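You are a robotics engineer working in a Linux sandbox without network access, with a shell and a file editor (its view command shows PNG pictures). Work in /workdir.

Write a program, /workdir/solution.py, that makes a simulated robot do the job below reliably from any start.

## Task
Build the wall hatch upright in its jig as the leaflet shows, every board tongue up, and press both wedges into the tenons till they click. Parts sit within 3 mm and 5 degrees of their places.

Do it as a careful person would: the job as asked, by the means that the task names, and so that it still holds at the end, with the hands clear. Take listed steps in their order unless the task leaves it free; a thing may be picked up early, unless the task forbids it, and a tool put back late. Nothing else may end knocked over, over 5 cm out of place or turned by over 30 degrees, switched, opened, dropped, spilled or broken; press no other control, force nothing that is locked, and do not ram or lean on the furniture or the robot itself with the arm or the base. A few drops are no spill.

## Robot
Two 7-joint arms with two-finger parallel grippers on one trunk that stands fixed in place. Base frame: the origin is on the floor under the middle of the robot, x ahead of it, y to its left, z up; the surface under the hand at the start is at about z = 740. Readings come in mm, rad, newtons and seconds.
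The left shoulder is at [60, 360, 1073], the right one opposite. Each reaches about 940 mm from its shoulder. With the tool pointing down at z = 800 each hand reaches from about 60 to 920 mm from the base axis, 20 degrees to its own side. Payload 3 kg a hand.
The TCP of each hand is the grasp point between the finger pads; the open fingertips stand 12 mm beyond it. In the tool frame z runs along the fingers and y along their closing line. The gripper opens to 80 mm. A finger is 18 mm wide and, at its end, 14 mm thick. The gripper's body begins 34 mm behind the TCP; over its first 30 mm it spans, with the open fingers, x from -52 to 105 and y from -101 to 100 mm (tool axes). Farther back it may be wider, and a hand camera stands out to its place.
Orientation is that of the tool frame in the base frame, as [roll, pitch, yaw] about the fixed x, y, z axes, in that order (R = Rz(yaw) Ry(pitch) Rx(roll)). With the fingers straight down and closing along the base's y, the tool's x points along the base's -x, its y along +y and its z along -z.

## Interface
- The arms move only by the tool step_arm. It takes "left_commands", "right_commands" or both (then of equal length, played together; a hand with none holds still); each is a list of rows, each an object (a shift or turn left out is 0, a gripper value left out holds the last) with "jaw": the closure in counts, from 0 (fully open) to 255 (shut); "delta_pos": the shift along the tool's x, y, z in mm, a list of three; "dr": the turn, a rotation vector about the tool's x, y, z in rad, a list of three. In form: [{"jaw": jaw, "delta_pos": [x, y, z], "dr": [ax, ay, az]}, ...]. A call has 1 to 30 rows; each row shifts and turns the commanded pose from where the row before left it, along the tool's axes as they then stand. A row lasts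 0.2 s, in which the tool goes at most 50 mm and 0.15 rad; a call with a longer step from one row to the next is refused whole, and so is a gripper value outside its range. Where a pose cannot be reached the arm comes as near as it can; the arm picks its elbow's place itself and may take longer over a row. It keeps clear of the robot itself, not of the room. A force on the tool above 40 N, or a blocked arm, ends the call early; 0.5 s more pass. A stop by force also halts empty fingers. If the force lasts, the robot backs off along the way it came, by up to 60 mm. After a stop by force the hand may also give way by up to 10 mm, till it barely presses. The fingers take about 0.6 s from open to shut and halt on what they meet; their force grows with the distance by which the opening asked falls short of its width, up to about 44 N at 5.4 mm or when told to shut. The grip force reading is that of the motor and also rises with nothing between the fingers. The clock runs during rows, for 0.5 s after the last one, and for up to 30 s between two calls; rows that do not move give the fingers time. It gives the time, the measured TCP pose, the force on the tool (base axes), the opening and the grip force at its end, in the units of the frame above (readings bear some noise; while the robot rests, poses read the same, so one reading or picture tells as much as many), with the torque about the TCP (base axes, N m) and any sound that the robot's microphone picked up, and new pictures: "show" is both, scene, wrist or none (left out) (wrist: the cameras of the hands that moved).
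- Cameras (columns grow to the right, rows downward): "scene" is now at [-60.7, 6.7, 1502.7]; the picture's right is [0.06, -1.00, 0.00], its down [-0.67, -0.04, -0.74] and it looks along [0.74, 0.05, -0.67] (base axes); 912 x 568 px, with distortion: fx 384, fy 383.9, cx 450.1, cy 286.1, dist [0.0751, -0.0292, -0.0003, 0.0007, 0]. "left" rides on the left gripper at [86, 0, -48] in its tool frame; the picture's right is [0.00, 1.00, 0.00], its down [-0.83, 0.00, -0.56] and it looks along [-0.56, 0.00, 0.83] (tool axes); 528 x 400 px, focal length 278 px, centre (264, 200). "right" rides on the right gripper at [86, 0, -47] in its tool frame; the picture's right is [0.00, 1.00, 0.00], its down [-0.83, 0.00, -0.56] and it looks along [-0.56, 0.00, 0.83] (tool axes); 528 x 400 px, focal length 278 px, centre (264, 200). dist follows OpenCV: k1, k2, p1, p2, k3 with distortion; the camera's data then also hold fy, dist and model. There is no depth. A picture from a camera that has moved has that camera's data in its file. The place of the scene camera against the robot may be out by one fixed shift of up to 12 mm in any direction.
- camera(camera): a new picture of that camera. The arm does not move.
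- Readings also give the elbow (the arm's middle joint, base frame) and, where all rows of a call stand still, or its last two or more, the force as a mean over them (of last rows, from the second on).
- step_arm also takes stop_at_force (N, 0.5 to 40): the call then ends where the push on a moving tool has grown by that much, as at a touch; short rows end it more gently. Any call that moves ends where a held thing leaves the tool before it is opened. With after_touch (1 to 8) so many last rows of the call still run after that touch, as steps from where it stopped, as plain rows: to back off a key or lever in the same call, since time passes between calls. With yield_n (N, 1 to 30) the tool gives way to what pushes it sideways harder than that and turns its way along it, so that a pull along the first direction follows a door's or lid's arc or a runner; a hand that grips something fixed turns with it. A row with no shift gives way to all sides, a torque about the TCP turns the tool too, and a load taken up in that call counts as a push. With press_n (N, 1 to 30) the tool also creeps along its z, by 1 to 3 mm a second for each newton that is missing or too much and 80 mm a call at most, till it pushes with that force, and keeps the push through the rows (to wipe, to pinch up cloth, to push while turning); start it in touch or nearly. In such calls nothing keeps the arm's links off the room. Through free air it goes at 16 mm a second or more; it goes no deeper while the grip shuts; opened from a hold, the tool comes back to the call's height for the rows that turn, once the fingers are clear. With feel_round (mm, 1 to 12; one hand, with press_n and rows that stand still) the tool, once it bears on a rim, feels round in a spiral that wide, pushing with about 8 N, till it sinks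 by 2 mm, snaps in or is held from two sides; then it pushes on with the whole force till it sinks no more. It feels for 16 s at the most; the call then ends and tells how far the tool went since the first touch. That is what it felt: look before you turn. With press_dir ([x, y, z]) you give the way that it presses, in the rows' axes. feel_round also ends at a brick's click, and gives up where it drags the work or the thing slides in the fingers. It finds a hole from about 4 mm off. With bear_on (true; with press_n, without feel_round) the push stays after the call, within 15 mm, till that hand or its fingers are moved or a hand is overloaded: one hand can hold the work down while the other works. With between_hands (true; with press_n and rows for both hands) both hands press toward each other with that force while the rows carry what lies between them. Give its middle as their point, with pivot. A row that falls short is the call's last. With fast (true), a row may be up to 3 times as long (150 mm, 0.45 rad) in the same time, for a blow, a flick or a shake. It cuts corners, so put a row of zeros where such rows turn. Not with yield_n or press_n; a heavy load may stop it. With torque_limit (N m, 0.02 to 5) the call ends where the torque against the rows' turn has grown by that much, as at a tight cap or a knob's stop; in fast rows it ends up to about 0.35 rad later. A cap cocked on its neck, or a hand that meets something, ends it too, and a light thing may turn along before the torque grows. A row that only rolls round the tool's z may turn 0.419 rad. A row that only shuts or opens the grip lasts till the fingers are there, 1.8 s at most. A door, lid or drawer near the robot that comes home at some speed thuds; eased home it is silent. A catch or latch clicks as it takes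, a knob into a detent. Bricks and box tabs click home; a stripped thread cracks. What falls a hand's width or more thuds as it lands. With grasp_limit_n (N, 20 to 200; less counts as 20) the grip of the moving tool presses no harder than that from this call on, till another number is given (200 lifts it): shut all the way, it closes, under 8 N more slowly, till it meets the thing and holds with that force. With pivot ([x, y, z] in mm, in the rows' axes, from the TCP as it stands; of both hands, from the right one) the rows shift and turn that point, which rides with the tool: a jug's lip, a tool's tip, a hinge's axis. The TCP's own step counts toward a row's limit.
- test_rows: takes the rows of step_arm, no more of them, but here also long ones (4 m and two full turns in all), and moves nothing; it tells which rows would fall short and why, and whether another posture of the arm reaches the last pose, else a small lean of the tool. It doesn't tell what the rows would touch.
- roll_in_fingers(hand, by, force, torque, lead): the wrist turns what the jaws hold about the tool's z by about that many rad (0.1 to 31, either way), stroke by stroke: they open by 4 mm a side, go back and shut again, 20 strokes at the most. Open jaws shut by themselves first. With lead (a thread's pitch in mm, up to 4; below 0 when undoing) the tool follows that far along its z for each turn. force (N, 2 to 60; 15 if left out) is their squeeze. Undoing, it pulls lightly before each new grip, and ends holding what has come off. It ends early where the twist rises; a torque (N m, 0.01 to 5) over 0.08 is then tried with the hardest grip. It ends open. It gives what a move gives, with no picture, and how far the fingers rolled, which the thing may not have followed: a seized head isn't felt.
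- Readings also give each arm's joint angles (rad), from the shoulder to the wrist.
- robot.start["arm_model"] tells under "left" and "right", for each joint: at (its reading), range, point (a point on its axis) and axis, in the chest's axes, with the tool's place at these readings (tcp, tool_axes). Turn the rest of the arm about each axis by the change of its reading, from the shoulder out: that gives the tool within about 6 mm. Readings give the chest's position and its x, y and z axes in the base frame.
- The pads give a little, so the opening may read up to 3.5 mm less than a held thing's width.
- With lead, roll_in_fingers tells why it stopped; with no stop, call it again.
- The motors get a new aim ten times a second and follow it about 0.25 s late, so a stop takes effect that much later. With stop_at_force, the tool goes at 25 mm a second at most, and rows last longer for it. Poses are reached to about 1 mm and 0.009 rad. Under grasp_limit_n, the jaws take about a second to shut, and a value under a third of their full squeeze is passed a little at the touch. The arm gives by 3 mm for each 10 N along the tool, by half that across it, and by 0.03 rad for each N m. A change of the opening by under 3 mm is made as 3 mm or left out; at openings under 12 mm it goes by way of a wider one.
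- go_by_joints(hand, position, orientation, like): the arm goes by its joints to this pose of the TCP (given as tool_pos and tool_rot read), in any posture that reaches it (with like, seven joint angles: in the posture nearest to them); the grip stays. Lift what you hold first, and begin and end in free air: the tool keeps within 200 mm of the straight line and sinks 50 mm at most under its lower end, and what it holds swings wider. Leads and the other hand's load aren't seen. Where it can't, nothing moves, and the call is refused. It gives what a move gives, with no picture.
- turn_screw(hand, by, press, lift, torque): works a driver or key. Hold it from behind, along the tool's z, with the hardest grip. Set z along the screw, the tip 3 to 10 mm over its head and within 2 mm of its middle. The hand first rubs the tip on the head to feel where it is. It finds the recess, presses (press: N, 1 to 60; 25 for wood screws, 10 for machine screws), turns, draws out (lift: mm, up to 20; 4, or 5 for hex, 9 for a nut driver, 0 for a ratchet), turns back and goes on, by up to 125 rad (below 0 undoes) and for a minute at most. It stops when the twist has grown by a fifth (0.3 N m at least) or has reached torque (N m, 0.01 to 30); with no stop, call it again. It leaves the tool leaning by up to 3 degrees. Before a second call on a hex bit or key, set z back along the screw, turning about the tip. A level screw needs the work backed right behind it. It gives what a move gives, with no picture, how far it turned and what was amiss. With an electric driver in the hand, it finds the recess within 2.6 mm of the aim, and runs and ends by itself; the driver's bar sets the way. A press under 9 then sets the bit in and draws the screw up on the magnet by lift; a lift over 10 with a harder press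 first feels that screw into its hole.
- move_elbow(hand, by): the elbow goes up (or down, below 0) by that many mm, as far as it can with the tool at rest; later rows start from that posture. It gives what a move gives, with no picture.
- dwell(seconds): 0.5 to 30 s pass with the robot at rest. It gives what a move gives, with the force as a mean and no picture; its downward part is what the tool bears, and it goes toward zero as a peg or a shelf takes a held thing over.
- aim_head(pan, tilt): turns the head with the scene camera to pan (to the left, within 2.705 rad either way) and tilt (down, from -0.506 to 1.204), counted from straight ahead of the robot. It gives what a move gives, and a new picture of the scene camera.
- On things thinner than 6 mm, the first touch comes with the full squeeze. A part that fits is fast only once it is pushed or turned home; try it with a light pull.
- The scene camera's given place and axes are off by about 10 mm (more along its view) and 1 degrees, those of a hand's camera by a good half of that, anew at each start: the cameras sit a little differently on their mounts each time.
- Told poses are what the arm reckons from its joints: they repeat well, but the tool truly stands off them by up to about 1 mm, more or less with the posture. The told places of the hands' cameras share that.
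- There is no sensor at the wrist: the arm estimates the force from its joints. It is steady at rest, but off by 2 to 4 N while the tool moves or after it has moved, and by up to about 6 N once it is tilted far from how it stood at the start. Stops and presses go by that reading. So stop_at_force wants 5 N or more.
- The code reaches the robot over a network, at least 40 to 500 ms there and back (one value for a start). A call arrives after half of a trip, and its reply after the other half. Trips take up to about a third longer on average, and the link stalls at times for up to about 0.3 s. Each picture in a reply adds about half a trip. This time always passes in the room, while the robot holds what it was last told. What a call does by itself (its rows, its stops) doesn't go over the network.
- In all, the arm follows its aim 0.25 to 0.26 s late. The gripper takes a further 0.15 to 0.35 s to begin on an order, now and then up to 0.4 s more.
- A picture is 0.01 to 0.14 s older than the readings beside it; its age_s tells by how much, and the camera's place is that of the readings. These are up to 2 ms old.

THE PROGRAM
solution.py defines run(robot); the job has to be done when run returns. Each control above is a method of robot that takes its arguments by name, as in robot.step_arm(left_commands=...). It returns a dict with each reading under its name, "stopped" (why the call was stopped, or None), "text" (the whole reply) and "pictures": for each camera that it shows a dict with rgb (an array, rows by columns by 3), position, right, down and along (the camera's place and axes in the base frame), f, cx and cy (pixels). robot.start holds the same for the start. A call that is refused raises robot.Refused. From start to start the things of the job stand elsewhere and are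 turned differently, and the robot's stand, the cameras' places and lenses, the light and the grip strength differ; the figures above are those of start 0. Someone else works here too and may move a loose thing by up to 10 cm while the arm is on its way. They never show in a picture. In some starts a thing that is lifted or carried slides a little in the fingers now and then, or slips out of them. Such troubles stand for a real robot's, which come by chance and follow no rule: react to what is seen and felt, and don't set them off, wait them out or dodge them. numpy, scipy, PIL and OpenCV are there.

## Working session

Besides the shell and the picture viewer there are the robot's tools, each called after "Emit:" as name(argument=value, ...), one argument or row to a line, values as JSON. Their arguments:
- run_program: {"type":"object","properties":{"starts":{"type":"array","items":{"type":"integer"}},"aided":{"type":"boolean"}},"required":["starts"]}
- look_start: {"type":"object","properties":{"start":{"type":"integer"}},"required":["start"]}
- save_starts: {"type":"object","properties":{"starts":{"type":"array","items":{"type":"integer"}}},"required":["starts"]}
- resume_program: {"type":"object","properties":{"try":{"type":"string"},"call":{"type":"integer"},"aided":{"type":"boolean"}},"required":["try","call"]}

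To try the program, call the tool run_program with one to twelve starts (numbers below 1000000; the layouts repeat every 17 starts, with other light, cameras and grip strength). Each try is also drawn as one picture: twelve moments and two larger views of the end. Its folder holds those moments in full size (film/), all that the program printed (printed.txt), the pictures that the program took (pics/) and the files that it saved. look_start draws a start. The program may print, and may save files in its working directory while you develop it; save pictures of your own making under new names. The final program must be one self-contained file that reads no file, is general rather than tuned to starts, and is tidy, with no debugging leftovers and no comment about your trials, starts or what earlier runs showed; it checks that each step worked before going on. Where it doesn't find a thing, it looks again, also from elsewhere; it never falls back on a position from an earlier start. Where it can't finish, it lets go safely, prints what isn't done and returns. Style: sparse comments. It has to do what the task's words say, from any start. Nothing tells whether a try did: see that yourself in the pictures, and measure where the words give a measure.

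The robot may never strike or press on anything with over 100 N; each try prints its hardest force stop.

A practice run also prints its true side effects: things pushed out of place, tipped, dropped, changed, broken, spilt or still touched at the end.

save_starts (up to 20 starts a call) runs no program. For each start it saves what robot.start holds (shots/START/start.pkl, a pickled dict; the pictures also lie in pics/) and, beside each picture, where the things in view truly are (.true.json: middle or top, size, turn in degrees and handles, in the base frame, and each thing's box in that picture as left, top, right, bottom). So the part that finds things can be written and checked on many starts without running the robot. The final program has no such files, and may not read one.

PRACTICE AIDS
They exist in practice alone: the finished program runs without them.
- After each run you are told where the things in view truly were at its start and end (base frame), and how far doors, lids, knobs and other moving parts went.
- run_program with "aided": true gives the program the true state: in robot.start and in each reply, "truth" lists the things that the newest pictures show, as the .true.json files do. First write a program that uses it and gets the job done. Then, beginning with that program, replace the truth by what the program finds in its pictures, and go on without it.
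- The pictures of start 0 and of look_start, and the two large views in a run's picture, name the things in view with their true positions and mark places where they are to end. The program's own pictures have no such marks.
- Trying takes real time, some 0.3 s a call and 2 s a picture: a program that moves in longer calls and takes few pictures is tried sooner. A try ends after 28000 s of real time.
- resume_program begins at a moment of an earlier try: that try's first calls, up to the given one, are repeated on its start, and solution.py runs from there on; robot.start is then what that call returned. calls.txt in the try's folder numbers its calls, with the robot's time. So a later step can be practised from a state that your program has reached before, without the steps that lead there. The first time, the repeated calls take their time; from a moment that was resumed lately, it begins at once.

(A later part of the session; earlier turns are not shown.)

```bash
cd /workdir && cat src/a_geo.py src/b_parts.py src/c_arm.py
```

```text
"""Builds the wall hatch in its jig: rail, stiles, boards, top rail, wedges.

Poses are 4 x 4 matrices in mm. A box is the matrix that maps the cube [-1, 1]^3 onto it.
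"""
import collections
import contextlib
import functools
import itertools

import cv2
import numpy as np
from numpy.linalg import inv, norm
from scipy.spatial.transform import Rotation

RANDOM = np.random.default_rng(0)
X, Y, Z = np.eye(3)
CORNERS = np.array(list(itertools.product((-1, 1), repeat=3)))


class Trouble(Exception):
    """A step did not work out."""


class Unfinishable(Exception):
    """There is no use in trying on."""


class Lost(Trouble):
    """A part is not where it was thought to be."""

    def __init__(self, thing):
        super().__init__(f'lost track of a {thing.kind.name}')
        self.thing = thing


# ---------------------------------------------------------------- geometry

def frame(position=(0, 0, 0), axes=np.eye(3)):
    T = np.eye(4)
    T[:3, :3], T[:3, 3] = axes, position
    return T


def shift(x=0, y=0, z=0):
    return frame((x, y, z))


def turn(axis, degrees):
    return frame(axes=Rotation.from_rotvec(np.multiply(axis, degrees), degrees=True).as_matrix())


def twist(v):
    return frame(v[:3], Rotation.from_rotvec(v[3:]).as_matrix())


def unit(v):
    return v / (norm(v, axis=-1, keepdims=True) + 1e-9)


def aimed(position, z, y):
    z = unit(np.asarray(z, float))
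    x = unit(np.cross(y, z))
    return frame(position, np.column_stack([x, np.cross(z, x), z]))


def carry(T, points):
    return points @ T[:3, :3].T + T[:3, 3]


def rotation_vector(R):
    sine = np.stack([R[..., 2, 1] - R[..., 1, 2], R[..., 0, 2] - R[..., 2, 0], R[..., 1, 0] - R[..., 0, 1]], -1) / 2
    cosine = (R[..., 0, 0] + R[..., 1, 1] + R[..., 2, 2] - 1) / 2
    return unit(sine) * np.arctan2(norm(sine, axis=-1), cosine)[..., None]


def roll_pitch_yaw(T):
    yaw = np.arctan2(T[1, 0], T[0, 0])
    R = turn(Z, -np.degrees(yaw)) @ T
    return [float(a) for a in (np.arctan2(-R[1, 2], R[1, 1]), np.arctan2(-R[2, 0], R[0, 0]), yaw)]


def box(*spans):
    spans = np.array([s if np.ndim(s) else (-s, s) for s in spans], float)
    return frame(spans.mean(1), np.diag(np.ptp(spans, axis=1) / 2))


def clearance(moving, fixed, most=40.0):
    """Least gap between each set of moving boxes (..., k, 4, 4) and the fixed ones (m, 4, 4)."""
    sets = moving.reshape(-1, *moving.shape[-3:])
    least = np.full(len(sets), float(most))
    middle, half = sets[..., :3, 3], abs(sets[..., :3, :3]).sum(-1)
    for B in fixed:
        n, k = np.nonzero((abs(middle - B[:3, 3]) - half - abs(B[:3, :3]).sum(-1)).max(-1) < least[:, None])
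        if not len(n):
            continue
        a, b = sets[n, k, :3, :3], B[:3, :3]
        ua, ub = unit(a.swapaxes(1, 2)), np.broadcast_to(unit(b.T), a.shape)
        axes = np.concatenate([ua, ub, unit(np.cross(ua[:, :, None], ub[:, None] + 1e-4)).reshape(-1, 9, 3)], 1)
        apart = abs(axes @ (middle[n, k] - B[:3, 3])[..., None])[..., 0]
        np.minimum.at(least, n, (apart - abs(axes @ a).sum(-1) - abs(axes @ b).sum(-1)).max(1))
    return least.reshape(moving.shape[:-3])


def hidden(eye, points, boxes):
    """Which points the boxes hide from the eye."""
    result = np.zeros(len(points), bool)
    for B in inv(boxes):
        start = carry(B, eye)
        way = carry(B, points) - start + 1e-9
        a, b = (-1 - start) / way, (1 - start) / way
        enter, leave = np.minimum(a, b).max(1), np.maximum(a, b).min(1)
        result |= (enter < leave) & (enter < 1) & (enter > 0)
    return result


def grown(boxes, mm):
    result = boxes.copy()
    result[..., :3, :3] *= 1 + mm / norm(boxes[..., :3, :3], axis=-2, keepdims=True)
    return result


def depth_in(points, boxes):
    """How deep each point lies in any of the boxes; below zero outside."""
    depths = [((1 - abs(carry(inv(B), points))) * norm(B[:3, :3], axis=0)).min(-1) for B in boxes]
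    return np.max([np.full(points.shape[:-1], -np.inf), *depths], 0)

# ---------------------------------------------------------------- shapes

HAND = np.array([box(21, 101, (-62, -34)), box(32, 102, (-128, -62)), box((-52, -20), 24, (-84, -43)),
                 box((30, 80), 10, (-84, -58)), box((74, 105), 15, (-78, -38)),
                 box(44, 44, (-157, -100)), box((44, 90), 28, (-150, -104))])
FINGER = np.array([box(9, (0, 14), (-10, 12)), shift(0, 15, -19) @ turn(X, 40) @ box(10, 5, 12),
                   box(10.5, (10, 27), (-34, -23))])
EDGE_STEP = 1.5
# Log ratios red / green and green / blue, less those of the bench top, with their tolerances.
BROWN = (0.165, 0.035), (0.115, 0.1)
PALE = (0.005, 0.015), (0.05, 0.06)
GREEN = (-0.19, -0.04), (0.1, 0.06)


def hand_boxes(opening):
    finger = shift(0, opening / 2) @ FINGER
    return np.concatenate([finger, turn(Z, 180) @ finger, HAND])


def block(*spans, bevel=0.0, on='+z', beside='-x+x-y+y'):
    """A convex solid as rows of (normal, offset), bevelled where the faces in on meet those in beside."""
    B = box(*spans)
    faces = {sign + 'xyz'[i]: np.append(s * n, -s * n @ B[:3, 3] - B[i, i])
             for i, n in enumerate((X, Y, Z)) for sign, s in (('-', -1), ('+', 1))}
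    return np.array([*faces.values()] + [(faces[a] + faces[b] + [0, 0, 0, bevel]) / 2 ** 0.5
                                         for a in faces for b in faces if bevel and a in on and b in beside])


def taper(x, y, z, bottom, top):
    """A block that narrows across y, from the width top to the width bottom."""
    slope = (top - bottom) / 2 / (z[1] - z[0])
    flanks = [np.array([0, s, -slope, slope * z[0] - bottom / 2 - s * y]) / np.hypot(1, slope) for s in (-1, 1)]
    return np.vstack([block(x, 1, z)[[0, 1, 4, 5]], flanks])


class Kind:
    """One sort of thing: its looks, the room it takes, its grips, and the marks on it that lead the way in."""

    def __init__(self, name, colour, hull, solids, cuts=(), marks=(), flips=(0, 180)):
        self.name, self.colour, self.hull, self.solids, self.cuts = name, colour, np.array(hull), solids, cuts
        self.marks = np.array(marks, float)
        self.flips = [turn(Z, a) for a in flips]
        self.middle, self.size = self.hull[0, :3, 3], 2 * np.diag(self.hull[0])[:3]
        self.length = np.eye(3)[self.size.argmax()]
        self.core = aimed(self.middle, self.length, X + Y / 1e6)
        self.grips = np.zeros((0, 4, 4))
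        self.widths, self.depths, self.costs = np.zeros((3, 0))
        self.points, self.tangents, self.faces = self.trace_edges()
        scattered = np.concatenate([carry(B, RANDOM.uniform(-0.8, 0.8, (40, 3))) for B in self.hull])
        self.inside = scattered[self.contains(scattered)]

    def contains(self, points):
        def within(bodies):
            return np.any([(points @ body[:, :3].T < -body[:, 3]).all(-1) for body in bodies], 0)
        return within(self.solids) & ~within(self.cuts) if self.cuts else within(self.solids)

    def trace_edges(self):
        """Points along the edges, with the direction and the two faces' normals at each."""
        planes = np.unique(np.concatenate([*self.solids, *(-cut for cut in self.cuts)]).round(6), axis=0)
        steps, found = (np.arange(-120, 180) + 0.43) * EDGE_STEP, {}
        for a, b in itertools.combinations(planes, 2):
            tangent = np.cross(a[:3], b[:3])
            if norm(tangent) > 0.1:
                tangent = unit(tangent) * np.sign(tangent @ [1, 2, 4])
                dual = inv([a[:3], b[:3], tangent])
                points = dual @ [-a[3], -b[3], 0] + steps[:, None] * tangent
                around = np.array([[-1, -1, 0], [-1, 1, 0], [1, -1, 0], [1, 1, 0]]) @ dual.T * 0.02
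                solid = self.contains(points[:, None] + around)
                for point in points[solid[:, 0] & ~solid[:, 3] & (solid[:, 1] == solid[:, 2])]:
                    found.setdefault((*point.round(2), *tangent.round(2)), (point, tangent, (a[:3], b[:3])))
        return [np.array(column) for column in zip(*found.values())]

    def add_grips(self, face, approach, closing, width, depths, leans, spots=(0,), cost=0.0):
        """Grips from one face, the fingertips so deep past it: at spots along it, leaning about the closing line."""
        rows = list(itertools.product(depths, both(leans), both(spots), (1, -1)))
        grips = np.array([aimed(face + np.cross(approach, closing) * spot + approach * (depth - tip_depth(lean)),
                                approach, closing * side) @ turn(Y, lean) for depth, lean, spot, side in rows])
        costs = np.array([cost + 0.5 * depths.index(depth) + abs(lean) / 100 + (spot / 70) ** 2
                          for depth, lean, spot, _ in rows])
        free = clearance(grips[:, None] @ HAND, self.hull) > 3.5
        self.grips = np.concatenate([self.grips, grips[free]])
        self.widths = np.append(self.widths, [width] * free.sum())
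        self.depths = np.append(self.depths, np.array(rows)[free, 0])
        self.costs = np.append(self.costs, costs[free])


def tip_depth(lean):
    return 12 * np.cos(np.radians(lean)) + 9 * abs(np.sin(np.radians(lean)))


def both(values):
    return sorted({s * v for v in values for s in (1, -1)})


RAIL_HEIGHT, BOARD_HEIGHT, TONGUE, STILE_BODY = 34, 36, 5.5, 217
MORTISE_Y, TENON_Y, FOOT, HEAD, JIG_WALL = 116, -4, 30, 34, 25.7
NOTCHES = range(-125, 126, 50)


def make_rail(name, tongued):
    tongue = (1.75, 94, (RAIL_HEIGHT, RAIL_HEIGHT + TONGUE))
    body = (13, 140, (0, RAIL_HEIGHT))
    cuts = [block(7.4, (y - 10.4, y + 10.4), (-1, 35)) for y in (MORTISE_Y, -MORTISE_Y)]
    marks = [(0, MORTISE_Y, 0), (0, -MORTISE_Y, 0)]
    if tongued:
        solids = [block(*body), block(*tongue, bevel=1, beside='-x+x')]
        kind = Kind(name, BROWN, [box(*body), box(*tongue)], solids, cuts, marks)
    else:
        kind = Kind(name, BROWN, [box(*body)], [block(*body)], cuts + [block(2.5, 106, (-1, 6))], marks)
    leans, spots, height = (0, 10, 20, 30), (0, 25, 50, 80), RAIL_HEIGHT + TONGUE * tongued
    kind.add_grips(Z * RAIL_HEIGHT, -Z, X, 26, (24, 17), leans, spots)
    kind.add_grips(Z * RAIL_HEIGHT, -Z, X, 26, (11,), (0, 20), (0, 40), cost=2)
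    kind.add_grips(Z * 0, Z, X, 26, (23, 13), (0, 15, 30), (0, 40, 80))
    for s in (X, -X):
        kind.add_grips(s * 13 + Z * height / 2, -s, Z, height, (22,), (0, 15, 30), (0, 40, 80))
    return kind


def make_stile():
    body, tenon = (13, 17, (0, STILE_BODY)), (7, (TENON_Y - 10, TENON_Y + 10), (-FOOT, STILE_BODY + HEAD))
    top = STILE_BODY + HEAD
    kind = Kind('stile', BROWN, [box(*body), box(*tenon)], [block(*body), block(*tenon, bevel=2, on='-z+z')],
                [block(6.5, (9.3, 18), (-1, STILE_BODY + 1)), taper(8, TENON_Y, (top - 20, top + 1), 2, 7.2)],
                [(0, TENON_Y, -FOOT)], flips=(0,))
    leans, spots = (0, 10, 20, 35), (0, 25, 50)
    for s in (X, -X):
        kind.add_grips(s * 13 + kind.middle, -s, Y, 34, (22.5, 17), leans, spots)
    for s in (Y, -Y):
        kind.add_grips(s * 17 + kind.middle, -s, X, 26, (27,), leans, spots)
        kind.add_grips(s * 17 + kind.middle, -s, X, 26, (15,), (0, 20), (0, 40), cost=1.5)
    kind.add_grips(Y * TENON_Y + Z * top, -Z, X, 14, (30,), (0, 10), cost=0.5)
    return kind


def make_board(name, slotted):
    body, tongue = (6, 102, (0, BOARD_HEIGHT)), (1.75, 102, (BOARD_HEIGHT, BOARD_HEIGHT + TONGUE))
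    solids = [block(*body, bevel=1.5, on='-z+z', beside='-x+x'), block(*tongue, bevel=1, beside='-x+x')]
    cuts = [block(2.5, 103, (-1, 6))] + [block(7, 36, (15, 27), bevel=3.5, on='-z+z', beside='-y+y')] * slotted
    kind = Kind(name, BROWN if slotted else PALE, [box(*body), box(*tongue)], solids, cuts, [Y * 102, -Y * 102])
    height, spots = BOARD_HEIGHT + TONGUE, (0, 6, 12, 18, 25, 40)
    kind.add_grips(Z * BOARD_HEIGHT, -Z, X, 12, (22,), (0, 10, 15, 20), spots)
    kind.add_grips(Z * BOARD_HEIGHT, -Z, X, 12, (31,), (0, 5, 10), spots, cost=0.2)
    kind.add_grips(Z * BOARD_HEIGHT, -Z, X, 12, (22,), (0, 20), (80,))
    kind.add_grips(Z * BOARD_HEIGHT, -Z, X, 12, (11,), (0, 20), (0, 25, 70), cost=2)
    kind.add_grips(Z * 0, Z, X, 12, (24, 12), (0, 20), (0, 40, 80))
    for s in (X, -X):
        kind.add_grips(s * 6 + Z * height / 2, -s, Z, height, (16, 10, 8), (0, 25), (0, 40, 70))
    return kind


def make_wedge():
    kind = Kind('wedge', BROWN, [box(6.5, 4, (0, 38))], [taper(6.5, 0, (0, 38), 2, 8)], marks=[(0, 0, 0)])
    kind.add_grips(Z * 38, -Z, X, 13, (12,), (0, 10, 20))
    for s in (1, -1):
        flank = turn(X, -4.5 * s)[:3, 1] * s
        kind.add_grips(Y * 3.3 * s + Z * 29, -flank, X, 13, (12, 5.5, 4.5, 3.5), (0, 10, 20))
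        kind.add_grips(X * 6.5 * s + Z * 29, -X * s, Y, 7.5, (11, 8), (0, 15, 30), cost=0.5)
    return kind


def make_jig():
    walls = [(x, y, (0, JIG_WALL)) for x in ((13.8, 32), (-32, -13.8)) for y in ((50, 130), (-130, -50))]
    stops = [(19.4, y, (0, 20)) for y in ((141.2, 152.8), (-152.8, -141.2))]
    plate = (50, 165, (-12, 0))
    return Kind('jig', GREEN, [box(*plate)] + [box(*b) for b in walls + stops],
                [block(*plate, bevel=1)] + [block(*b, bevel=1.5) for b in walls + stops])


def make_holder():
    blocks = [(15.3, 58.3, (0, 5)), (15.3, 44.3, (0, 18.8))]
    return Kind('wedge holder', GREEN, [box(*b) for b in blocks], [block(*b) for b in blocks])


def make_rack():
    strips, ends = ((60, 80), (-80, -60)), [-143.5, *(x + side for x in NOTCHES for side in (-6.7, 6.7)), 143.5]
    blocks = [(143.5, y, (0, 8)) for y in strips] + [(10, 60, (0, 6))]
    blocks += [(x, y, (0, 18.3)) for x in zip(ends[::2], ends[1::2]) for y in strips]
    return Kind('board rack', GREEN, [box(*b) for b in blocks], [block(*b) for b in blocks])


JIG, HOLDER, RACK, STILE, WEDGE = make_jig(), make_holder(), make_rack(), make_stile(), make_wedge()
TONGUED_RAIL, GROOVED_RAIL = make_rail('tongued rail', True), make_rail('grooved rail', False)
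BOARDS = PALE_BOARD, SLOTTED_BOARD = make_board('pale board', False), make_board('slotted board', True)
PARTS = collections.Counter({TONGUED_RAIL: 1, STILE: 2, PALE_BOARD: 5, SLOTTED_BOARD: 1, GROOVED_RAIL: 1, WEDGE: 2})
NESTS = {RACK: [(BOARDS, shift(x, 0, 8)) for x in NOTCHES],
         HOLDER: [((WEDGE,), shift(0, y, 6)) for y in (25, -25)]}


class Thing:
    def __init__(self, kind, pose):
        self.kind, self.pose = kind, pose

    @property
    def boxes(self):
        return self.pose @ self.kind.hull

    @property
    def middle(self):
        return carry(self.pose, self.kind.middle)

    @property
    def span(self):
        """The way from one end to the other."""
        return self.pose[:3, :3] @ (self.kind.length * self.kind.size)

    @contextlib.contextmanager
    def imagined_at(self, pose):
        before, self.pose = self.pose, pose
        yield
        self.pose = before


def boxes_of(things):
    return np.concatenate([HAND[:0], *(thing.boxes for thing in things)])

# ---------------------------------------------------------------- arms

REST = np.array([0.2, 0.5, 0.0, 1.7, 0.0, 1.0, -0.8])
STIFF = np.array([0.5, 1.0, 0.7, 0.3, 0.25, 0.3, 0.05])
STRETCHED = 0.52


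class Chain:
    """Kinematics and rough shape of one arm."""

    def __init__(self, start, name):
        model = start['arm_model'][name]
        chest = frame(start['chest position'], np.transpose(start['chest axes']))
        self.side = 1 if name == 'left' else -1
        self.zero = np.array(model['at'])
        self.low, self.high = np.transpose(model['range']).copy()
        self.low[3] = STRETCHED
        self.points = p = carry(chest, np.array(model['point']))
        self.axes = a = unit(np.array(model['axis']) @ chest[:3, :3].T)
        self.tool = chest @ aimed(model['tcp'], model['tool_axes'][2], model['tool_axes'][1])
        self.screws = np.zeros((7, 4, 4))
        self.screws[:, :3, :3] = np.cross(np.eye(3), a[:, None])
        self.screws[:, :3, 3] = np.cross(p, a)
        elbow_axis, wrist_axis = (v * np.sign(v @ Y) * -self.side for v in (a[3], a[5]))
        forearm = aimed(p[5], a[4] * np.sign(a[4] @ (p[5] - p[3])), wrist_axis)
        wrist = aimed(p[5], self.tool[:3, 2], wrist_axis)
        out = np.sign(wrist[:3, 0] @ (p[6] - p[5]))
        self.links = np.array([aimed(p[1], p[3] - p[1], elbow_axis) @ box(75, 110, (0, 390)),
                               forearm @ box(62, 62, (-400, -150)), forearm @ box(55, (-50, 125), (-190, 48)),
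                               wrist @ box(sorted([-48 * out, 132 * out]), (-44, 50), (-82, 51))])
        self.link_joints = [2, 4, 4, 5]
        self.stock = np.clip(RANDOM.normal(REST, [0.6, 0.45, 0.5, 0.6, 1.6, 0.6, 1.8], (40000, 7)), self.low, self.high)
        self.stock_keys = self.key(self.reach(self.stock))

    @staticmethod
    def key(T):
        return np.concatenate([T[:, :3, 3] / 250, T[:, :3, 0] * 0.7, T[:, :3, 2] * 1.3], 1).astype(np.float32)

    def frames(self, q):
        angle = (q - self.zero)[..., None, None]
        steps = np.eye(4) + np.sin(angle) * self.screws + (1 - np.cos(angle)) * (self.screws @ self.screws)
        for i in range(1, 7):
            steps[..., i, :, :] = steps[..., i - 1, :, :] @ steps[..., i, :, :]
        return steps

    def reach(self, q):
        return self.frames(q)[..., 6, :, :] @ self.tool

    def boxes(self, q, on_tool, tool=None):
        frames = self.frames(q)
        tool = frames[..., 6, :, :] @ self.tool if tool is None else tool
        return np.concatenate([tool[..., None, :, :] @ on_tool, frames[..., self.link_joints, :, :] @ self.links], -3)

    def strain(self, q):
        room = np.minimum(q - self.low, self.high - q)
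        return ((q - REST) ** 2 @ STIFF) * 0.3 + (np.maximum(0.35 - room, 0) ** 2).sum(-1) * 12

    def solve(self, goals, q, rounds, ease=0.0):
        """Least-motion inverse kinematics, as the arm does it; with ease it also relaxes the posture."""
        for i in range(rounds + 1):
            frames = self.frames(q)
            tool = frames[:, 6] @ self.tool
            error = np.concatenate([goals[:, :3, 3] - tool[:, :3, 3],
                                    300 * rotation_vector(goals[:, :3, :3] @ tool[:, :3, :3].swapaxes(1, 2))], 1)
            if i == rounds:
                return q, norm(error, axis=1) < 0.5
            axes = (frames[..., :3, :3] @ self.axes[..., None])[..., 0]
            arms = tool[:, None, :3, 3] - (frames[..., :3, :3] @ self.points[..., None])[..., 0] - frames[..., :3, 3]
            J = np.concatenate([np.cross(axes, arms), 300 * axes], 2)
            wish = (REST - q) * STIFF + 3 * (np.maximum(self.low + 0.35 - q, 0) - np.maximum(q + 0.35 - self.high, 0))
            wish = wish * (ease if i < rounds - 5 else 0)
            rest = error[..., None] - J.swapaxes(1, 2) @ wish[..., None]
            step = wish + (J @ np.linalg.solve(J.swapaxes(1, 2) @ J + 10 * np.eye(6), rest))[..., 0]
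            q = np.clip(q + step / np.maximum(1, abs(step).max(1, keepdims=True) / 0.4), self.low, self.high)

    def postures(self, goals, seeds=4):
        """A few relaxed postures for each tool pose: (n, seeds, 7), and which of them reach it."""
        nearness = 2 * self.key(goals) @ self.stock_keys.T - (self.stock_keys ** 2).sum(1)
        q = self.stock[np.argpartition(-nearness, seeds, axis=1)[:, :seeds]].reshape(-1, 7)
        q, good = self.solve(np.repeat(goals, seeds, 0), q, 22, ease=0.25)
        return q.reshape(-1, seeds, 7), good.reshape(-1, seeds)

    def spare_reach(self, T):
        shoulder, elbow, wrist = self.points[[1, 3, 5]]
        length = norm(elbow - shoulder) + norm(wrist - elbow)
        at_tool, seen = carry(inv(self.tool), wrist), (inv(T) @ np.append(shoulder, 1))[..., :3]
        return length - np.hypot(norm(seen[..., :2], axis=-1) - norm(at_tool[:2]), seen[..., 2] - at_tool[2])


class Arm(Chain):
    """One arm's state and its plain moves."""

    def __init__(self, robot, name):
        super().__init__(robot.start, name)
        self.robot, self.name = robot, name
        self.load = self.grip = self.other = None
        self.read(robot.start)
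        self.aim, self.heard, self.goes = self.pose, '', 0
        self.picture, self.bench_tint = robot.start['pictures'][name], 0.0
        self.mount = inv(self.pose) @ told_pose(self.picture)

    def read(self, reply):
        position, angles, joints, self.width = (reply[f'{self.name}_{key}']
                                                for key in ('tool_pos', 'tool_rot', 'joint angles', 'width'))
        self.q, self.pose = np.array(joints), frame(position, Rotation.from_euler('xyz', angles).as_matrix())
        if self.load:
            self.load.pose = self.pose @ inv(self.grip)

    def hold(self, thing, grip):
        self.load, self.grip, self.goes = thing, grip, 0

    @property
    def on_tool(self):
        hand = hand_boxes(self.width)
        return np.concatenate([hand, inv(self.grip) @ self.load.kind.hull]) if self.load else hand

    @property
    def body(self):
        return self.boxes(self.q, hand_boxes(self.width), self.pose)

    def view_from(self, tool, opening):
        """What the camera would have before it at a tool pose."""
        blockers = np.concatenate([tool @ hand_boxes(opening)[:2 * len(FINGER)], self.other.body])
        return View(self.picture, tool @ self.mount, blockers, self.bench_tint)

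    def shoot(self):
        self.picture = self.robot.camera(camera=self.name)['pictures'][self.name]
        return self.view_from(self.pose, self.width)

    def take_in(self, reply):
        self.heard += str(reply.get('heard', ''))
        for arm in (self, self.other):
            arm.read(reply)
        for arm in (self, self.other):
            if arm.load and arm.width < 2:
                lost, arm.load = arm.load, None
                raise Lost(lost)
        return reply

    def call(self, control, aim, **arguments):
        """Makes a move; tells whether it went all the way."""
        reply = control(**arguments)
        arrived = not reply['stopped'] and not any('out of reach' in key for key in reply)
        self.read(reply)
        self.aim = aim if arrived else self.pose
        self.take_in(reply)
        if 'left the tool' in str(reply['stopped']):
            self.take_in(self.robot.dwell(seconds=0.6))
        return arrived

    def step(self, aim, rows, **options):
        return self.call(self.robot.step_arm, aim, **{f'{self.name}_commands': rows}, **options)

    def slide(self, goal, stride=25, **options):
        """A straight move of the tool."""
        start = self.aim
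        way, spin = (goal - start)[:3, 3], rotation_vector(start[:3, :3].T @ goal[:3, :3])
        n = min(29, int(1 + max(norm(way) / stride, norm(spin) / 0.1)))
        axes = start[:3, :3] @ Rotation.from_rotvec(np.arange(n)[:, None] * spin / n).as_matrix()
        rows = [{'delta_pos': (way @ a / n).tolist(), 'dr': (spin / n).tolist()} for a in axes]
        return self.step(goal, rows + [{}], **options)

    def lower(self, height, force, stride=25):
        """Lowers the tool to a height or a touch; gives what is left of the way."""
        if self.aim[2, 3] > height:
            self.slide(shift(0, 0, height - self.aim[2, 3]) @ self.aim, stride, stop_at_force=force)
        return self.pose[2, 3] - height

    def bear_down(self, way, force, **options):
        """A level move under a steady push down."""
        self.slide(frame(way) @ self.aim, 6, press_n=force, press_dir=(-self.aim[2, :3]).tolist(), **options)
        self.aim = self.pose

    def feel_in(self):
        self.step(self.aim, [{}] * 3, press_n=10, feel_round=3, press_dir=(-self.aim[2, :3]).tolist())
        self.aim = self.pose

    def jaws(self, opening):
        self.step(self.aim, [{'jaw': round(255 * (1 - min(opening, 80) / 80))}])

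    def by_joints(self, q, pose):
        """Goes to a nearby posture by the joints or, where the robot refuses that, by short straight moves."""
        try:
            return self.call(self.robot.go_by_joints, pose, hand=self.name, position=pose[:3, 3].tolist(),
                             orientation=roll_pitch_yaw(pose), like=q.tolist())
        except self.robot.Refused:
            return all(self.slide(stop) for stop in [*self.reach(np.linspace(self.q, q, 7)[1:-1]), pose])

    def swing(self, q, pose):
        """The same, but it returns by the way it came if it is stopped."""
        start = self.q, self.pose
        if not self.by_joints(q, pose):
            self.by_joints(*start)
            raise Trouble(f'the {self.name} arm was stopped on its way')


def told_pose(picture):
    return aimed(picture['position'], picture['along'], picture['down'])
```

```bash
cd /workdir && cat src/d_fit.py src/e_find.py
```

```text
# ---------------------------------------------------------------- fitting shapes to pictures

CONTRASTS = np.float32([[0.33, 1.5, 0], [0.33, -1.5, 0.7], [0.33, 0, -0.7]])


Outline = collections.namedtuple('Outline', 'points pixels normals pixels_per_mm lengthwise rim')


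class View:
    """One picture and the camera's pose for it."""

    def __init__(self, picture, pose, blockers, bench_tint=0.0):
        self.pose, self.blockers, self.rgb, self.bench_tint = pose, blockers, picture['rgb'], bench_tint
        self.focal, self.centre = picture['f'], np.array([picture['cx'], picture['cy']]) - 0.5
        self.size = np.array(self.rgb.shape[1::-1])

    def smooth(self):
        return cv2.GaussianBlur(self.rgb.astype(np.float32), (0, 0), 0.6) + 20

    def tints(self):
        return -np.diff(np.log(cv2.GaussianBlur(self.smooth, (0, 0), 0.8)))

    def tints_at(self, points):
        """The tints, against the bench's, where some points lie in the picture, and which of them lie in it."""
        pixels, shown = self.project(points)
        return self.tints[tuple(np.int32(pixels.clip(0, self.size - 1) + 0.5).T[::-1])] - self.bench_tint, shown

    def project(self, points):
        seen = carry(inv(self.pose), points)
        pixels = seen[..., :2] / np.maximum(seen[..., 2:], 1) * self.focal + self.centre
        return pixels, (seen[..., 2] > 12) & (abs(pixels - self.size / 2) < self.size / 2 - 3).all(-1)

    def shows(self, points, boxes):
        return self.project(points)[1] & ~hidden(self.pose[:3, 3], points, np.concatenate([self.blockers, boxes]))

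    def rays(self, pixels):
        return np.append((pixels - self.centre) / self.focal, np.ones_like(pixels[..., :1]), -1) @ self.pose[:3, :3].T

    def outline(self, thing, others, spacing=5.0):
        """The edge points of a thing that this view should show, so many pixels apart."""
        kind, eye = thing.kind, self.pose[:3, 3]
        points = carry(thing.pose, kind.points)
        pixels, shown = self.project(points)
        steps = self.project(points + EDGE_STEP * kind.tangents @ thing.pose[:3, :3].T)[0] - pixels
        n = np.nonzero(shown & (np.diff(np.cumsum(norm(steps, axis=1) * shown) // spacing, prepend=0) > 0))[0]
        toward = unit(carry(inv(thing.pose), eye) - kind.points[n])
        n = n[~kind.contains(kind.points[n, None] + toward[:, None] * np.geomspace(0.3, 200, 22)[:, None]).any(1)]
        blockers = np.concatenate([self.blockers, boxes_of(t for t in others if t is not thing)])
        for nearer, margin in ((2, 0), (10, MARGIN)):
            n = n[~hidden(eye, points[n] + nearer * unit(eye - points[n]), grown(blockers, margin))]
        normals, depths = unit(steps[n, ::-1] * [1, -1]), (points[n] - eye) @ self.pose[:3, 2]
        slopes = np.column_stack([normals * self.focal, -(normals * (pixels[n] - self.centre)).sum(1)])
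        pixels_per_mm = slopes / depths[:, None] @ self.pose[:3, :3].T
        rim = (kind.faces[n] @ carry(inv(thing.pose), eye) < (kind.faces[n] @ kind.points[n, :, None])[..., 0]).any(1)
        return Outline(points[n], pixels[n], normals, pixels_per_mm, abs(kind.tangents[n] @ kind.length) > 0.9, rim)

    def edges_near(self, pixels, normals, reach):
        """Offsets along the normals and strengths of the few clearest edges."""
        offsets = np.arange(-2 * reach - 2, 2 * reach + 3) / 2
        across = pixels[:, None] + offsets[:, None] * normals[:, None]
        along = normals[:, None, ::-1] * [1, -1]
        profiles = sum(sample(self.smooth, across + k * along) for k in (-3, -1.5, 0, 1.5, 3))
        slope = norm((profiles[:, 2:] - profiles[:, :-2]) / cv2.blur(profiles, (13, 1))[:, 1:-1] @ CONTRASTS, axis=2)
        before, here, after = slope[:, :-2], slope[:, 1:-1], slope[:, 2:]
        places = offsets[2:-2] + 0.25 * (after - before) / np.maximum(2 * here - before - after, 1e-6)
        strengths = edge_strength(here) * ((here > before) & (here >= after))
        best = np.argsort(-strengths, axis=1)[:, :2 + reach // 4]
        return np.take_along_axis(places.clip(-99, 99), best, 1), np.take_along_axis(strengths, best, 1)


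def matches(tints, colour):
    return (abs(tints - colour[0]) < colour[1]).all(-1)


def sample(image, pixels):
    return cv2.remap(image, pixels.astype(np.float32), None, cv2.INTER_LINEAR, borderMode=cv2.BORDER_REPLICATE)


def edge_strength(slope):
    excess = np.maximum(slope - 0.012, 0)
    return excess / (excess + 0.05)


class Doubt:
    """An unknown move shared by some things or views: its spread in mm and degrees, in a frame for each."""

    def __init__(self, spread, *owners):
        self.spread = np.append(np.broadcast_to(spread[0], 3), np.radians(np.broadcast_to(spread[1], 3)))
        self.frames = dict(owners)


MISS, HIT, BLUR = 0.35, 5.0, 0.7
MARGIN, SHAPE_ERROR, TRUST = 1.5, 0.3, 0.15


def agreement(moves, places, strengths, blur):
    """How likely each edge found in the picture is the expected one, and the gaps to them."""
    gaps = places - moves[..., None]
    return HIT * BLUR / blur * strengths * np.exp(-0.5 * (gaps / blur) ** 2), gaps


def settle(J, places, strengths, sharpest, at, tries):
    """The best values of the unknowns, in units of their spreads, where J tells how they move the edges from at."""
    J, places, strengths, sharpest = (v.astype(np.float32) for v in (J, places, strengths, sharpest[:, None]))
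    reach = np.float32(abs(places[strengths > 0]).max(initial=1))
    wide = sharpest + np.minimum(norm(J, axis=1), reach / 2)[:, None] / 4

    def merit(z, blur, rows=slice(None)):
        odds = agreement((z - at).astype(np.float32) @ J[rows].T, places[rows], strengths[rows], blur[rows])[0]
        return np.log(MISS + odds.sum(-1)).mean(-1) * len(J) * TRUST / 2 - 0.5 * (z ** 2).sum(-1)

    z = at[None]
    if tries > 1:
        drawn = RANDOM.normal(size=(60 * tries, len(at))) * RANDOM.uniform(0.2, 1.3, (60 * tries, 1))
        z = np.vstack([at, drawn[np.argsort(-merit(drawn, wide, slice(0, None, 1 + len(J) // 250)))[:tries]]])
    for share in np.linspace(1, -0.4, 14).clip(0):
        blur = sharpest * (wide / sharpest) ** np.float32(share)
        odds, gaps = agreement((z - at).astype(np.float32) @ J.T, places, strengths, blur)
        weights = odds / (MISS + odds.sum(-1, keepdims=True)) * TRUST / blur ** 2
        normal = (J.T * weights.sum(-1)[:, None]) @ J + np.eye(len(at))
        z = z + np.linalg.solve(normal, ((weights * gaps).sum(-1) @ J - z)[..., None])[..., 0]
    return z[merit(z, sharpest).argmax()]


def motion(points, owner, doubts):
    """How points that ride with an owner move for each unknown: (points, 3, unknowns)."""
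    moves = np.zeros((len(points), 3, len(doubts), 6))
    for i, doubt in enumerate(doubts):
        if owner in doubt.frames:
            axes, origin = doubt.frames[owner][:3, :3], doubt.frames[owner][:3, 3]
            moves[:, :, i, :3], moves[:, :, i, 3:] = axes, np.cross(axes.T, (points - origin)[:, None]).swapaxes(1, 2)
            moves[:, :, i] *= doubt.spread
    return moves.reshape(len(points), 3, 6 * len(doubts))


def sensitivity(view, thing, line, doubts):
    """How many pixels each point of an outline moves for each unknown."""
    moves = motion(line.points, thing, doubts) - motion(line.points, view, doubts)
    return (line.pixels_per_mm[:, None] @ moves)[:, 0]


def wobble(view):
    """Doubt about where the arm held the camera."""
    return Doubt((0.8, 0.15), (view, view.pose))


def information(view, things, doubts, others):
    """What a picture from there should tell about the unknowns."""
    doubts = doubts + [wobble(view)]
    H = np.diag([0.0] * 6 * (len(doubts) - 1) + [1.0] * 6)
    for thing in things:
        line = view.outline(thing, others, 10)
        J = sensitivity(view, thing, line, doubts) / np.hypot(1.2, 0.6 * norm(line.pixels_per_mm, axis=1))[:, None]
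        H += (J.T * np.where(line.rim, 1, 0.3)) @ J
    return H[:-6, :-6] - H[:-6, -6:] @ inv(H[-6:, -6:]) @ H[-6:, :-6]


def fit(views, things, doubts, others, tries=24):
    """Moves things and views within their doubts, so that the things' edges fall on those in the pictures."""
    before = {owner: owner.pose for doubt in doubts for owner in doubt.frames}
    z = np.zeros(6 * len(doubts))
    for reach in (36, 6, 3):
        lines = [(view, thing, view.outline(thing, {*things, *others}, 9 if reach > 6 else 5))
                 for view in views for thing in things]
        lines = [row for row in lines if len(row[2].points)]
        if not lines:
            return
        J = np.concatenate([sensitivity(*row, doubts) for row in lines])
        near = int(min(reach, 3 + 2.5 * np.percentile(norm(J, axis=1), 90)))
        edges = [view.edges_near(line.pixels, line.normals, near) for view, _, line in lines]
        places, strengths = map(np.concatenate, zip(*edges))
        blur = np.concatenate([np.hypot(BLUR, SHAPE_ERROR * norm(line.pixels_per_mm, axis=1)) for _, _, line in lines])
        z = settle(J, places, strengths, blur, z, tries if reach > 6 else 1)
        for owner, pose in before.items():
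            owner.pose = pose
        for doubt, values in zip(doubts, z.reshape(-1, 6)):
            for owner, F in doubt.frames.items():
                owner.pose = F @ twist(values * doubt.spread) @ inv(F) @ owner.pose


class Evidence(collections.namedtuple('Evidence', 'odds long_edges short_edges colour')):
    @property
    def merit(self):
        return self.odds * np.nan_to_num([self.long_edges, self.short_edges], nan=0.5).sum()

    @property
    def speaks_against(self):
        least_colour = 0.3 if self.long_edges > 0.55 else 0.75
        return self.long_edges < 0.33 or self.short_edges < 0.22 or self.colour < least_colour

    @property
    def convinces(self):
        return self.odds > 10 and not self.speaks_against

    def proves(self, kind):
        """Whether it is enough for a part that was not known to be there."""
        return self.convinces and self.odds > 40 + kind.size.max() / 2 and self.long_edges > 0.42 and self.colour > 0.8

    @property
    def refutes(self):
        return self.long_edges < 0.25 or self.colour < 0.5 and self.long_edges < 0.5


def edge_odds(places, strengths):
    return np.log(MISS + agreement(np.zeros(len(places)), places, strengths, BLUR)[0].sum(1)).sum()


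def evidence(views, thing, others):
    """The log odds that the pictures show a thing, and how much of its edges and colour shows (nan: out of sight)."""
    odds, long_edges, short_edges, colour = 0.0, [], [], []
    body, taken = carry(thing.pose, thing.kind.inside), boxes_of(t for t in others if t is not thing)
    for view in views:
        line = view.outline(thing, others)
        line = Outline(*(column[depth_in(line.points, taken) < -1.5] for column in line))
        if len(line.points):
            places, strengths = view.edges_near(line.pixels, line.normals, 3)
            odds += edge_odds(places, strengths)
            hits = (strengths * np.exp(-0.5 * places ** 2)).max(1)
            long_edges.extend(hits[line.lengthwise & line.rim])
            short_edges.extend(hits[~line.lengthwise & line.rim])
            colour.extend(matches(view.tints_at(body[view.shows(body, taken)])[0], thing.kind.colour))
    shares = [np.mean(seen) if len(seen) > 7 else np.nan for seen in (long_edges, short_edges, colour)]
    return Evidence(odds, *shares)


def partial_odds(views, thing, others, choose, spacing=5.0):
    """The log odds that the pictures show those of a thing's edge points that choose(eye, points) picks."""
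    odds = 0.0
    for view in views:
        line = view.outline(thing, others, spacing)
        if len(line.points) and (n := choose(view.pose[:3, 3], line.points)).any():
            odds += edge_odds(*view.edges_near(line.pixels[n], line.normals[n], 3))
    return odds


def telling_odds(views, thing, rival, others):
    """The same for the edges that a rival reading of the thing lacks."""
    theirs = carry(rival.pose, rival.kind.points)
    return partial_odds(views, thing, others, lambda _, ours: norm(ours[:, None] - theirs, axis=2).min(1) > 1.6, 2.5)


def tops_stack(views, board, others):
    """Whether a board shows above those below it, though its outline may fade into the background."""
    behind = grown(boxes_of(t for t in others if t is not board), 3)
    odds = partial_odds(views, board, others, lambda eye, points: ~hidden(eye, 3 * points - 2 * eye, behind))
    return odds > 30 and evidence(views, board, others).colour > 0.7


# ---------------------------------------------------------------- finding things

BINS = 12
OUTLOOKS = unit(RANDOM.normal(size=(300, 3)))


@functools.lru_cache(24)
def edge_strengths(view):
    """How clear an edge is near each pixel, for each direction."""
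    logs = np.log(view.smooth) @ CONTRASTS
    gx, gy = cv2.Sobel(logs, -1, 1, 0, scale=1 / 8), cv2.Sobel(logs, -1, 0, 1, scale=1 / 8)
    y, x = np.mgrid[-5:6, -5:6]
    maps = []
    for angle in np.arange(BINS) * np.pi / BINS:
        c, s = np.float32([np.cos(angle), np.sin(angle)])
        along, across = x * c + y * s, y * c - x * s
        streak = np.exp(-along ** 2 / 14 - across ** 2 / 0.4)
        a, b = (cv2.filter2D(g, -1, streak / streak.sum()) for g in (gx, gy))
        slope, crosswise = (np.sqrt(g ** 2 @ np.ones(3, np.float32)) for g in (b * c - a * s, a * c + b * s))
        ridge = slope >= cv2.dilate(slope, np.uint8((abs(along) < 0.6) & (abs(across) < 1.5)))
        strength = edge_strength(slope - 1.5 * crosswise) * ridge
        maps.append(cv2.GaussianBlur(cv2.dilate(strength, np.ones((3, 3))), (0, 0), 0.7))
    return np.uint8(np.array(maps) * 255)


class Clues:
    """The edges of one colour that a picture shows beside the known things."""

    def __init__(self, view, colour, known):
        self.view, eye = view, view.pose[:3, 3]
        rows, columns = np.mgrid[1:view.size[1]:3, 1:view.size[0]:3]
        far = eye + 1000 * view.rays(np.stack([columns, rows], -1).reshape(-1, 2))
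        free = np.uint8(~hidden(eye, far, view.blockers)).reshape(rows.shape)
        free = cv2.resize(free, view.size, interpolation=cv2.INTER_NEAREST)
        for thing in known:
            free[tuple(np.int32(view.outline(thing, known, 1).pixels + 0.5).T[::-1])] = 0
        free = cv2.erode(free, np.ones((5, 5)))
        coloured = np.uint8(matches(view.tints - view.bench_tint, colour))
        coloured = cv2.dilate(cv2.medianBlur(coloured, 3), np.ones((7, 7)))
        odds = np.int8(50 * np.log(MISS + np.linspace(0, 3, 256)))
        self.odds = np.pad(odds[edge_strengths(view) * coloured] * np.int8(free), ((0, 0), (1, 1), (1, 1)))
        grey = np.uint8(np.clip(110 * np.log(view.smooth[..., 1] / 27), 0, 255))
        ends = cv2.createLineSegmentDetector().detect(grey)[0]
        ends = np.zeros((0, 2, 2)) if ends is None else ends.reshape(-1, 2, 2)
        useful = sample(free * coloured, np.linspace(ends[:, 0], ends[:, 1], 9)).mean(0) > 0.4 if len(ends) else False
        self.segments = unit(view.rays(ends[useful & (norm(ends[:, 0] - ends[:, 1], axis=1) > 15)]))
        self.planes = unit(np.cross(self.segments[:, 0], self.segments[:, 1]))

    def look_up(self, poses, points, tangents):
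        """The log odds of edges at some points, for each of many poses."""
        view = self.view
        lens = np.array([[view.focal, 0, view.centre[0] + 1.5], [0, view.focal, view.centre[1] + 1.5], [0, 0, 1]])
        P = np.float32(lens @ (inv(view.pose) @ poses)[:, :3]).swapaxes(0, 1)
        (u, v, w), (du, dv, dw) = P[..., :3] @ np.float32(points.T) + P[..., 3:], P[..., :3] @ np.float32(tangents.T)
        u, v = u / w.clip(1), v / w.clip(1)
        bins = np.int32(np.arctan2(dv - v * dw, du - u * dw) * (BINS / np.pi) + BINS + 0.5) % BINS
        rows, columns = np.int32(v.clip(0, view.size[1] + 1)), np.int32(u.clip(0, view.size[0] + 1))
        return self.odds[bins, rows, columns] / np.float32(50)


@functools.cache
def sketch(kind):
    """A few of a kind's edge points, with the short edges well represented, and how well each shows from each side."""

    def showing(n, ways):
        facing = (kind.faces[n] @ ways.T > 0).all(1).T
        sight_lines = kind.points[n, None] + ways[:, None, None] * np.geomspace(0.3, 200, 14)[:, None]
        return ~kind.contains(sight_lines).any(2) * (1 - 0.7 * facing)

    lengthwise = abs(kind.tangents @ kind.length) > 0.9
    weights = showing(slice(None), OUTLOOKS[:30]).mean(0) ** 2
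    weights *= np.where(lengthwise, 2 / lengthwise.sum(), 1 / (~lengthwise).sum())
    n = np.searchsorted(np.cumsum(weights), (np.arange(160) + 0.5) / 160 * weights.sum())
    return kind.points[n], kind.tangents[n], np.float32(showing(n, OUTLOOKS))


def likeness(clues, kind, poses):
    points, tangents, showing = sketch(kind)
    total = np.zeros(len(poses))
    for clue, n in itertools.product(clues, np.array_split(np.arange(len(poses)), 1 + len(poses) // 1000)):
        toward = ((clue.view.pose[:3, 3] - poses[n, :3, 3])[:, None] @ poses[n, :3, :3])[:, 0] - kind.middle
        total[n] += (clue.look_up(poses[n], points, tangents) * showing[(toward @ OUTLOOKS.T).argmax(1)]).sum(1)
    return total


def straight_edges(clues, region, longest):
    """Frames, z along the edge, on the straight edges that several pictures show within a box."""
    lines = [np.zeros((0, 2, 3))]
    for a, b in itertools.permutations(clues, 2):
        i, j = np.nonzero(abs(a.planes @ b.planes.T) < 0.985)
        eye, other_eye, planes = a.view.pose[:3, 3], b.view.pose[:3, 3], b.planes[j, None]
        ends = eye + (planes @ (other_eye - eye) / ((a.segments[i] * planes).sum(2) + 1e-9))[..., None] * a.segments[i]
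        sides = (np.cross(b.segments[j], (ends.mean(1) - other_eye)[:, None]) * planes).sum(2)
        lengths = norm(ends[:, 0] - ends[:, 1], axis=1)
        lines.append(ends[(sides[:, 0] > 0) & (sides[:, 1] < 0) & (depth_in(ends, [region]) > 0).all(1)
                          & (lengths > 0.1 * longest + 10) & (lengths < longest + 8)])
    lines = np.concatenate(lines)
    middles, ways = lines.mean(1), lines[:, 1] - lines[:, 0]
    stretched = np.zeros((len(lines), 4, 4))
    stretched[:, :3, 2], stretched[:, :3, 3], stretched[:, 3, 3] = ways, middles, 1
    merit = sum(clue.look_up(stretched, np.linspace(-Z, Z, 16) * 0.55, np.tile(Z, (16, 1))).mean(1) for clue in clues)
    merit, ways, found = merit * norm(ways, axis=1) ** 0.5, unit(ways), []
    while len(found) < 120 and merit.max(initial=0) > 0:
        i = merit.argmax()
        found.append(aimed(middles[i], ways[i], np.cross(Z + 1e-3, ways[i])))
        in_line = norm(np.cross(lines - middles[i], ways[i]), axis=2).max(1) < 2
        merit[in_line & (norm(middles - middles[i], axis=1) < longest / 2)] = 0
    return np.reshape(found, (-1, 4, 4))


def along_edges(kind, lines):
    """Poses that lay one of the kind's long edges on one of the lines."""
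    across = np.cross(X, kind.length)
    corners = [aimed(carry(kind.hull[0], a * X + b * across), c * kind.length, X)
               for a in (1, -1) for b in (1, -1) for c in (1, -1)[:3 - len(kind.flips)]]
    rolls = np.array([turn(Z, roll) for roll in range(0, 360, 15)])
    return (lines[:, None, None] @ rolls[:, None] @ inv(corners)).reshape(-1, 4, 4)


def leeway(kind, mm):
    """Spreads of shift and turn, in the part's axes, that move its edges by about so much."""
    return mm, np.degrees(mm / np.where(kind.length, 20, kind.size.max() / 2))


def shaken(kind, poses, mm, count=50):
    """Each pose and some others near it."""
    draws = RANDOM.normal(size=(2, len(poses), count, 3)) * np.linspace(0, 1.3, count)[:, None]
    shifts, turns = (draw * spread for draw, spread in zip(draws, leeway(kind, mm)))
    moves = np.tile(np.eye(4), (len(poses), count, 1, 1))
    moves[..., :3, 3] = shifts
    moves[..., :3, :3] = Rotation.from_rotvec(turns.reshape(-1, 3), degrees=True).as_matrix().reshape(-1, count, 3, 3)
    return poses[:, None] @ frame(kind.middle) @ moves @ frame(-kind.middle)


def best_guesses(clues, kind, poses, ground=None, count=4):
    """Thins out and improves rough poses of a kind down to a few; with ground, to those that rest on these boxes."""

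    def best_of(choices, keep):
        flat = choices.reshape(-1, 4, 4)
        merit = np.full(len(flat), -np.inf)
        n = slice(None) if ground is None else abs(clearance(flat[:, None] @ kind.hull[:1], ground, 20.0) - 1.5) < 7.5
        merit[n] = likeness(clues, kind, flat[n])
        merit = merit.reshape(choices.shape[:2])
        poses, merit, kept = choices[np.arange(len(choices)), merit.argmax(1)], merit.max(1), []
        marks = (poses @ kind.hull[0])[:, :3] @ [[1, -1, 1], [1, -1, -1], [1, -1, 1], [1, 1, 1]]
        while len(kept) < keep and merit.max() > -np.inf:
            kept.append(merit.argmax())
            merit[norm(marks - marks[kept[-1]], axis=1).max(1) < 5] = -np.inf
        return poses[kept]

    slides = np.array([frame(kind.length * d) for d in np.arange(-40, 41) * kind.size.max() / 90])
    poses = best_of(poses[:, None], 25 * count) if len(poses) else poses
    for mm, keep in ((1.8, 6), (1.2, 3), (0.7, 1)):
        if len(poses):
            poses = best_of(poses[:, None] @ slides, 2 * keep * count)
            poses = best_of(shaken(kind, poses, mm), keep * count)
    return poses


def refit(views, thing, others, mm=1.5):
    doubt = Doubt(leeway(thing.kind, mm), (thing, thing.pose @ frame(thing.kind.middle)))
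    fit(views, [thing], [doubt], others, tries=6)


def gap_between(thing, pose):
    """How far a thing's corners are from where they would be at another pose."""
    corners = carry(thing.kind.hull[0], CORNERS)
    there = carry(pose, corners)
    return min(norm(carry(thing.pose @ flip, corners) - there, axis=1).max() for flip in thing.kind.flips)


def identify(views, guess, kinds, others):
    """The best reading of a guess: as any look-alike kind, either way round."""
    readings = []
    for kind, half_turn in itertools.product(kinds, [np.eye(4)] + [turn(axis, 180) for axis in (X, Y, Z)]):
        if kind.colour == guess.kind.colour and sorted(kind.size)[:2] == sorted(guess.kind.size)[:2]:
            thing = Thing(kind, guess.pose @ guess.kind.core @ half_turn @ inv(kind.core))
            if not any(t.kind is kind and gap_between(t, thing.pose) < 5 for t in readings):
                readings.append(thing)
    for thing in readings:
        refit(views, thing, others)
    return max(readings, key=lambda thing: evidence(views, thing, others).merit)


def levelled(thing):
    """Takes out a slight roll about the long axis, which the pictures tell poorly."""
    core = thing.pose @ thing.kind.core
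    roll = (np.degrees(np.arctan2(core[2, 1], core[2, 0])) + 45) % 90 - 45
    if abs(roll) < 7 and abs(core[2, 2]) < 0.5:
        thing.pose = core @ turn(Z, roll) @ inv(thing.kind.core)
    return thing


def find_part(views, kinds, known, bench, region):
    """The likeliest part of one of the kinds in the pictures, besides the known things."""
    ground, guesses = [bench, *grown(boxes_of(known), -2)], []
    for colour in {kind.colour for kind in kinds}:
        clues = [Clues(view, colour, known) for view in views]
        for kind in (kind for kind in kinds if kind.colour == colour):
            seeds = along_edges(kind, straight_edges(clues, region, kind.size.max()))
            guesses += [Thing(kind, pose) for pose in best_guesses(clues, kind, seeds, ground)]
    for guess in guesses:
        refit(views, guess, known)
    verdicts = {guess: evidence(views, guess, known) for guess in guesses}
    for guess in sorted(guesses, key=lambda guess: -verdicts[guess].odds):
        if verdicts[guess].colour > 0.7 and verdicts[guess].odds > 0:
            thing = identify(views, guess, kinds, known)
            if evidence(views, thing, known).proves(thing.kind):
                return levelled(thing)
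    return None


CELL, REACH = 4, 950


def bench_grid(height):
    return np.stack([*np.mgrid[400:1250:CELL, -800:800:CELL], np.full((213, 400), height)], -1)


def from_above(views, colour, height):
    """For each cell of a level grid over the bench, how many views show the colour there, and how many show it."""
    grid = bench_grid(height)
    coloured, shown = np.zeros((2, *grid.shape[:2]), np.float32)
    for view in views:
        tints, inside = view.tints_at(grid.reshape(-1, 3))
        coloured += (inside & matches(tints, colour)).reshape(shown.shape)
        shown += inside.reshape(shown.shape)
    return coloured, shown


def bench_tint(view, table):
    tints, shown = view.tints_at(bench_grid(table)[50:150, 75:-75].reshape(-1, 3))
    return view.bench_tint + np.median(tints[shown], 0) if shown.any() else view.bench_tint


def find_fixture(views, kind, known, table):
    """A rough pose for a green fixture, by its footprint."""
    grid, foot = bench_grid(table + 14), carry(kind.hull[0], -Z)[2]
    green, shown = from_above(views, GREEN, table + 14)
    green = green / shown.clip(1) * (depth_in(grid - Z * 10, boxes_of(known)) < -25)
    green *= grid[..., 0] < REACH
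    offsets = np.stack([*np.mgrid[-50:51, -50:51] * CELL, np.full((101, 101), foot + 4)], -1)
    best, pose = 0, None
    for yaw in range(-88, 90, 4):
        depth = depth_in(carry(turn(Z, -yaw), offsets), kind.hull[:3] @ np.diag([1, 1, 100, 1]))
        template = (depth > 0) - 0.5 * ((depth < -8) & (depth > -25))
        score = cv2.filter2D(np.float32(green), -1, template / (depth > 0).sum(), borderType=cv2.BORDER_CONSTANT)
        if score.max() > best:
            x, y, _ = grid.reshape(-1, 3)[score.argmax()]
            best, pose = score.max(), shift(x, y, table - foot) @ turn(Z, yaw)
    return Thing(kind, pose) if best > 0.2 else None
```

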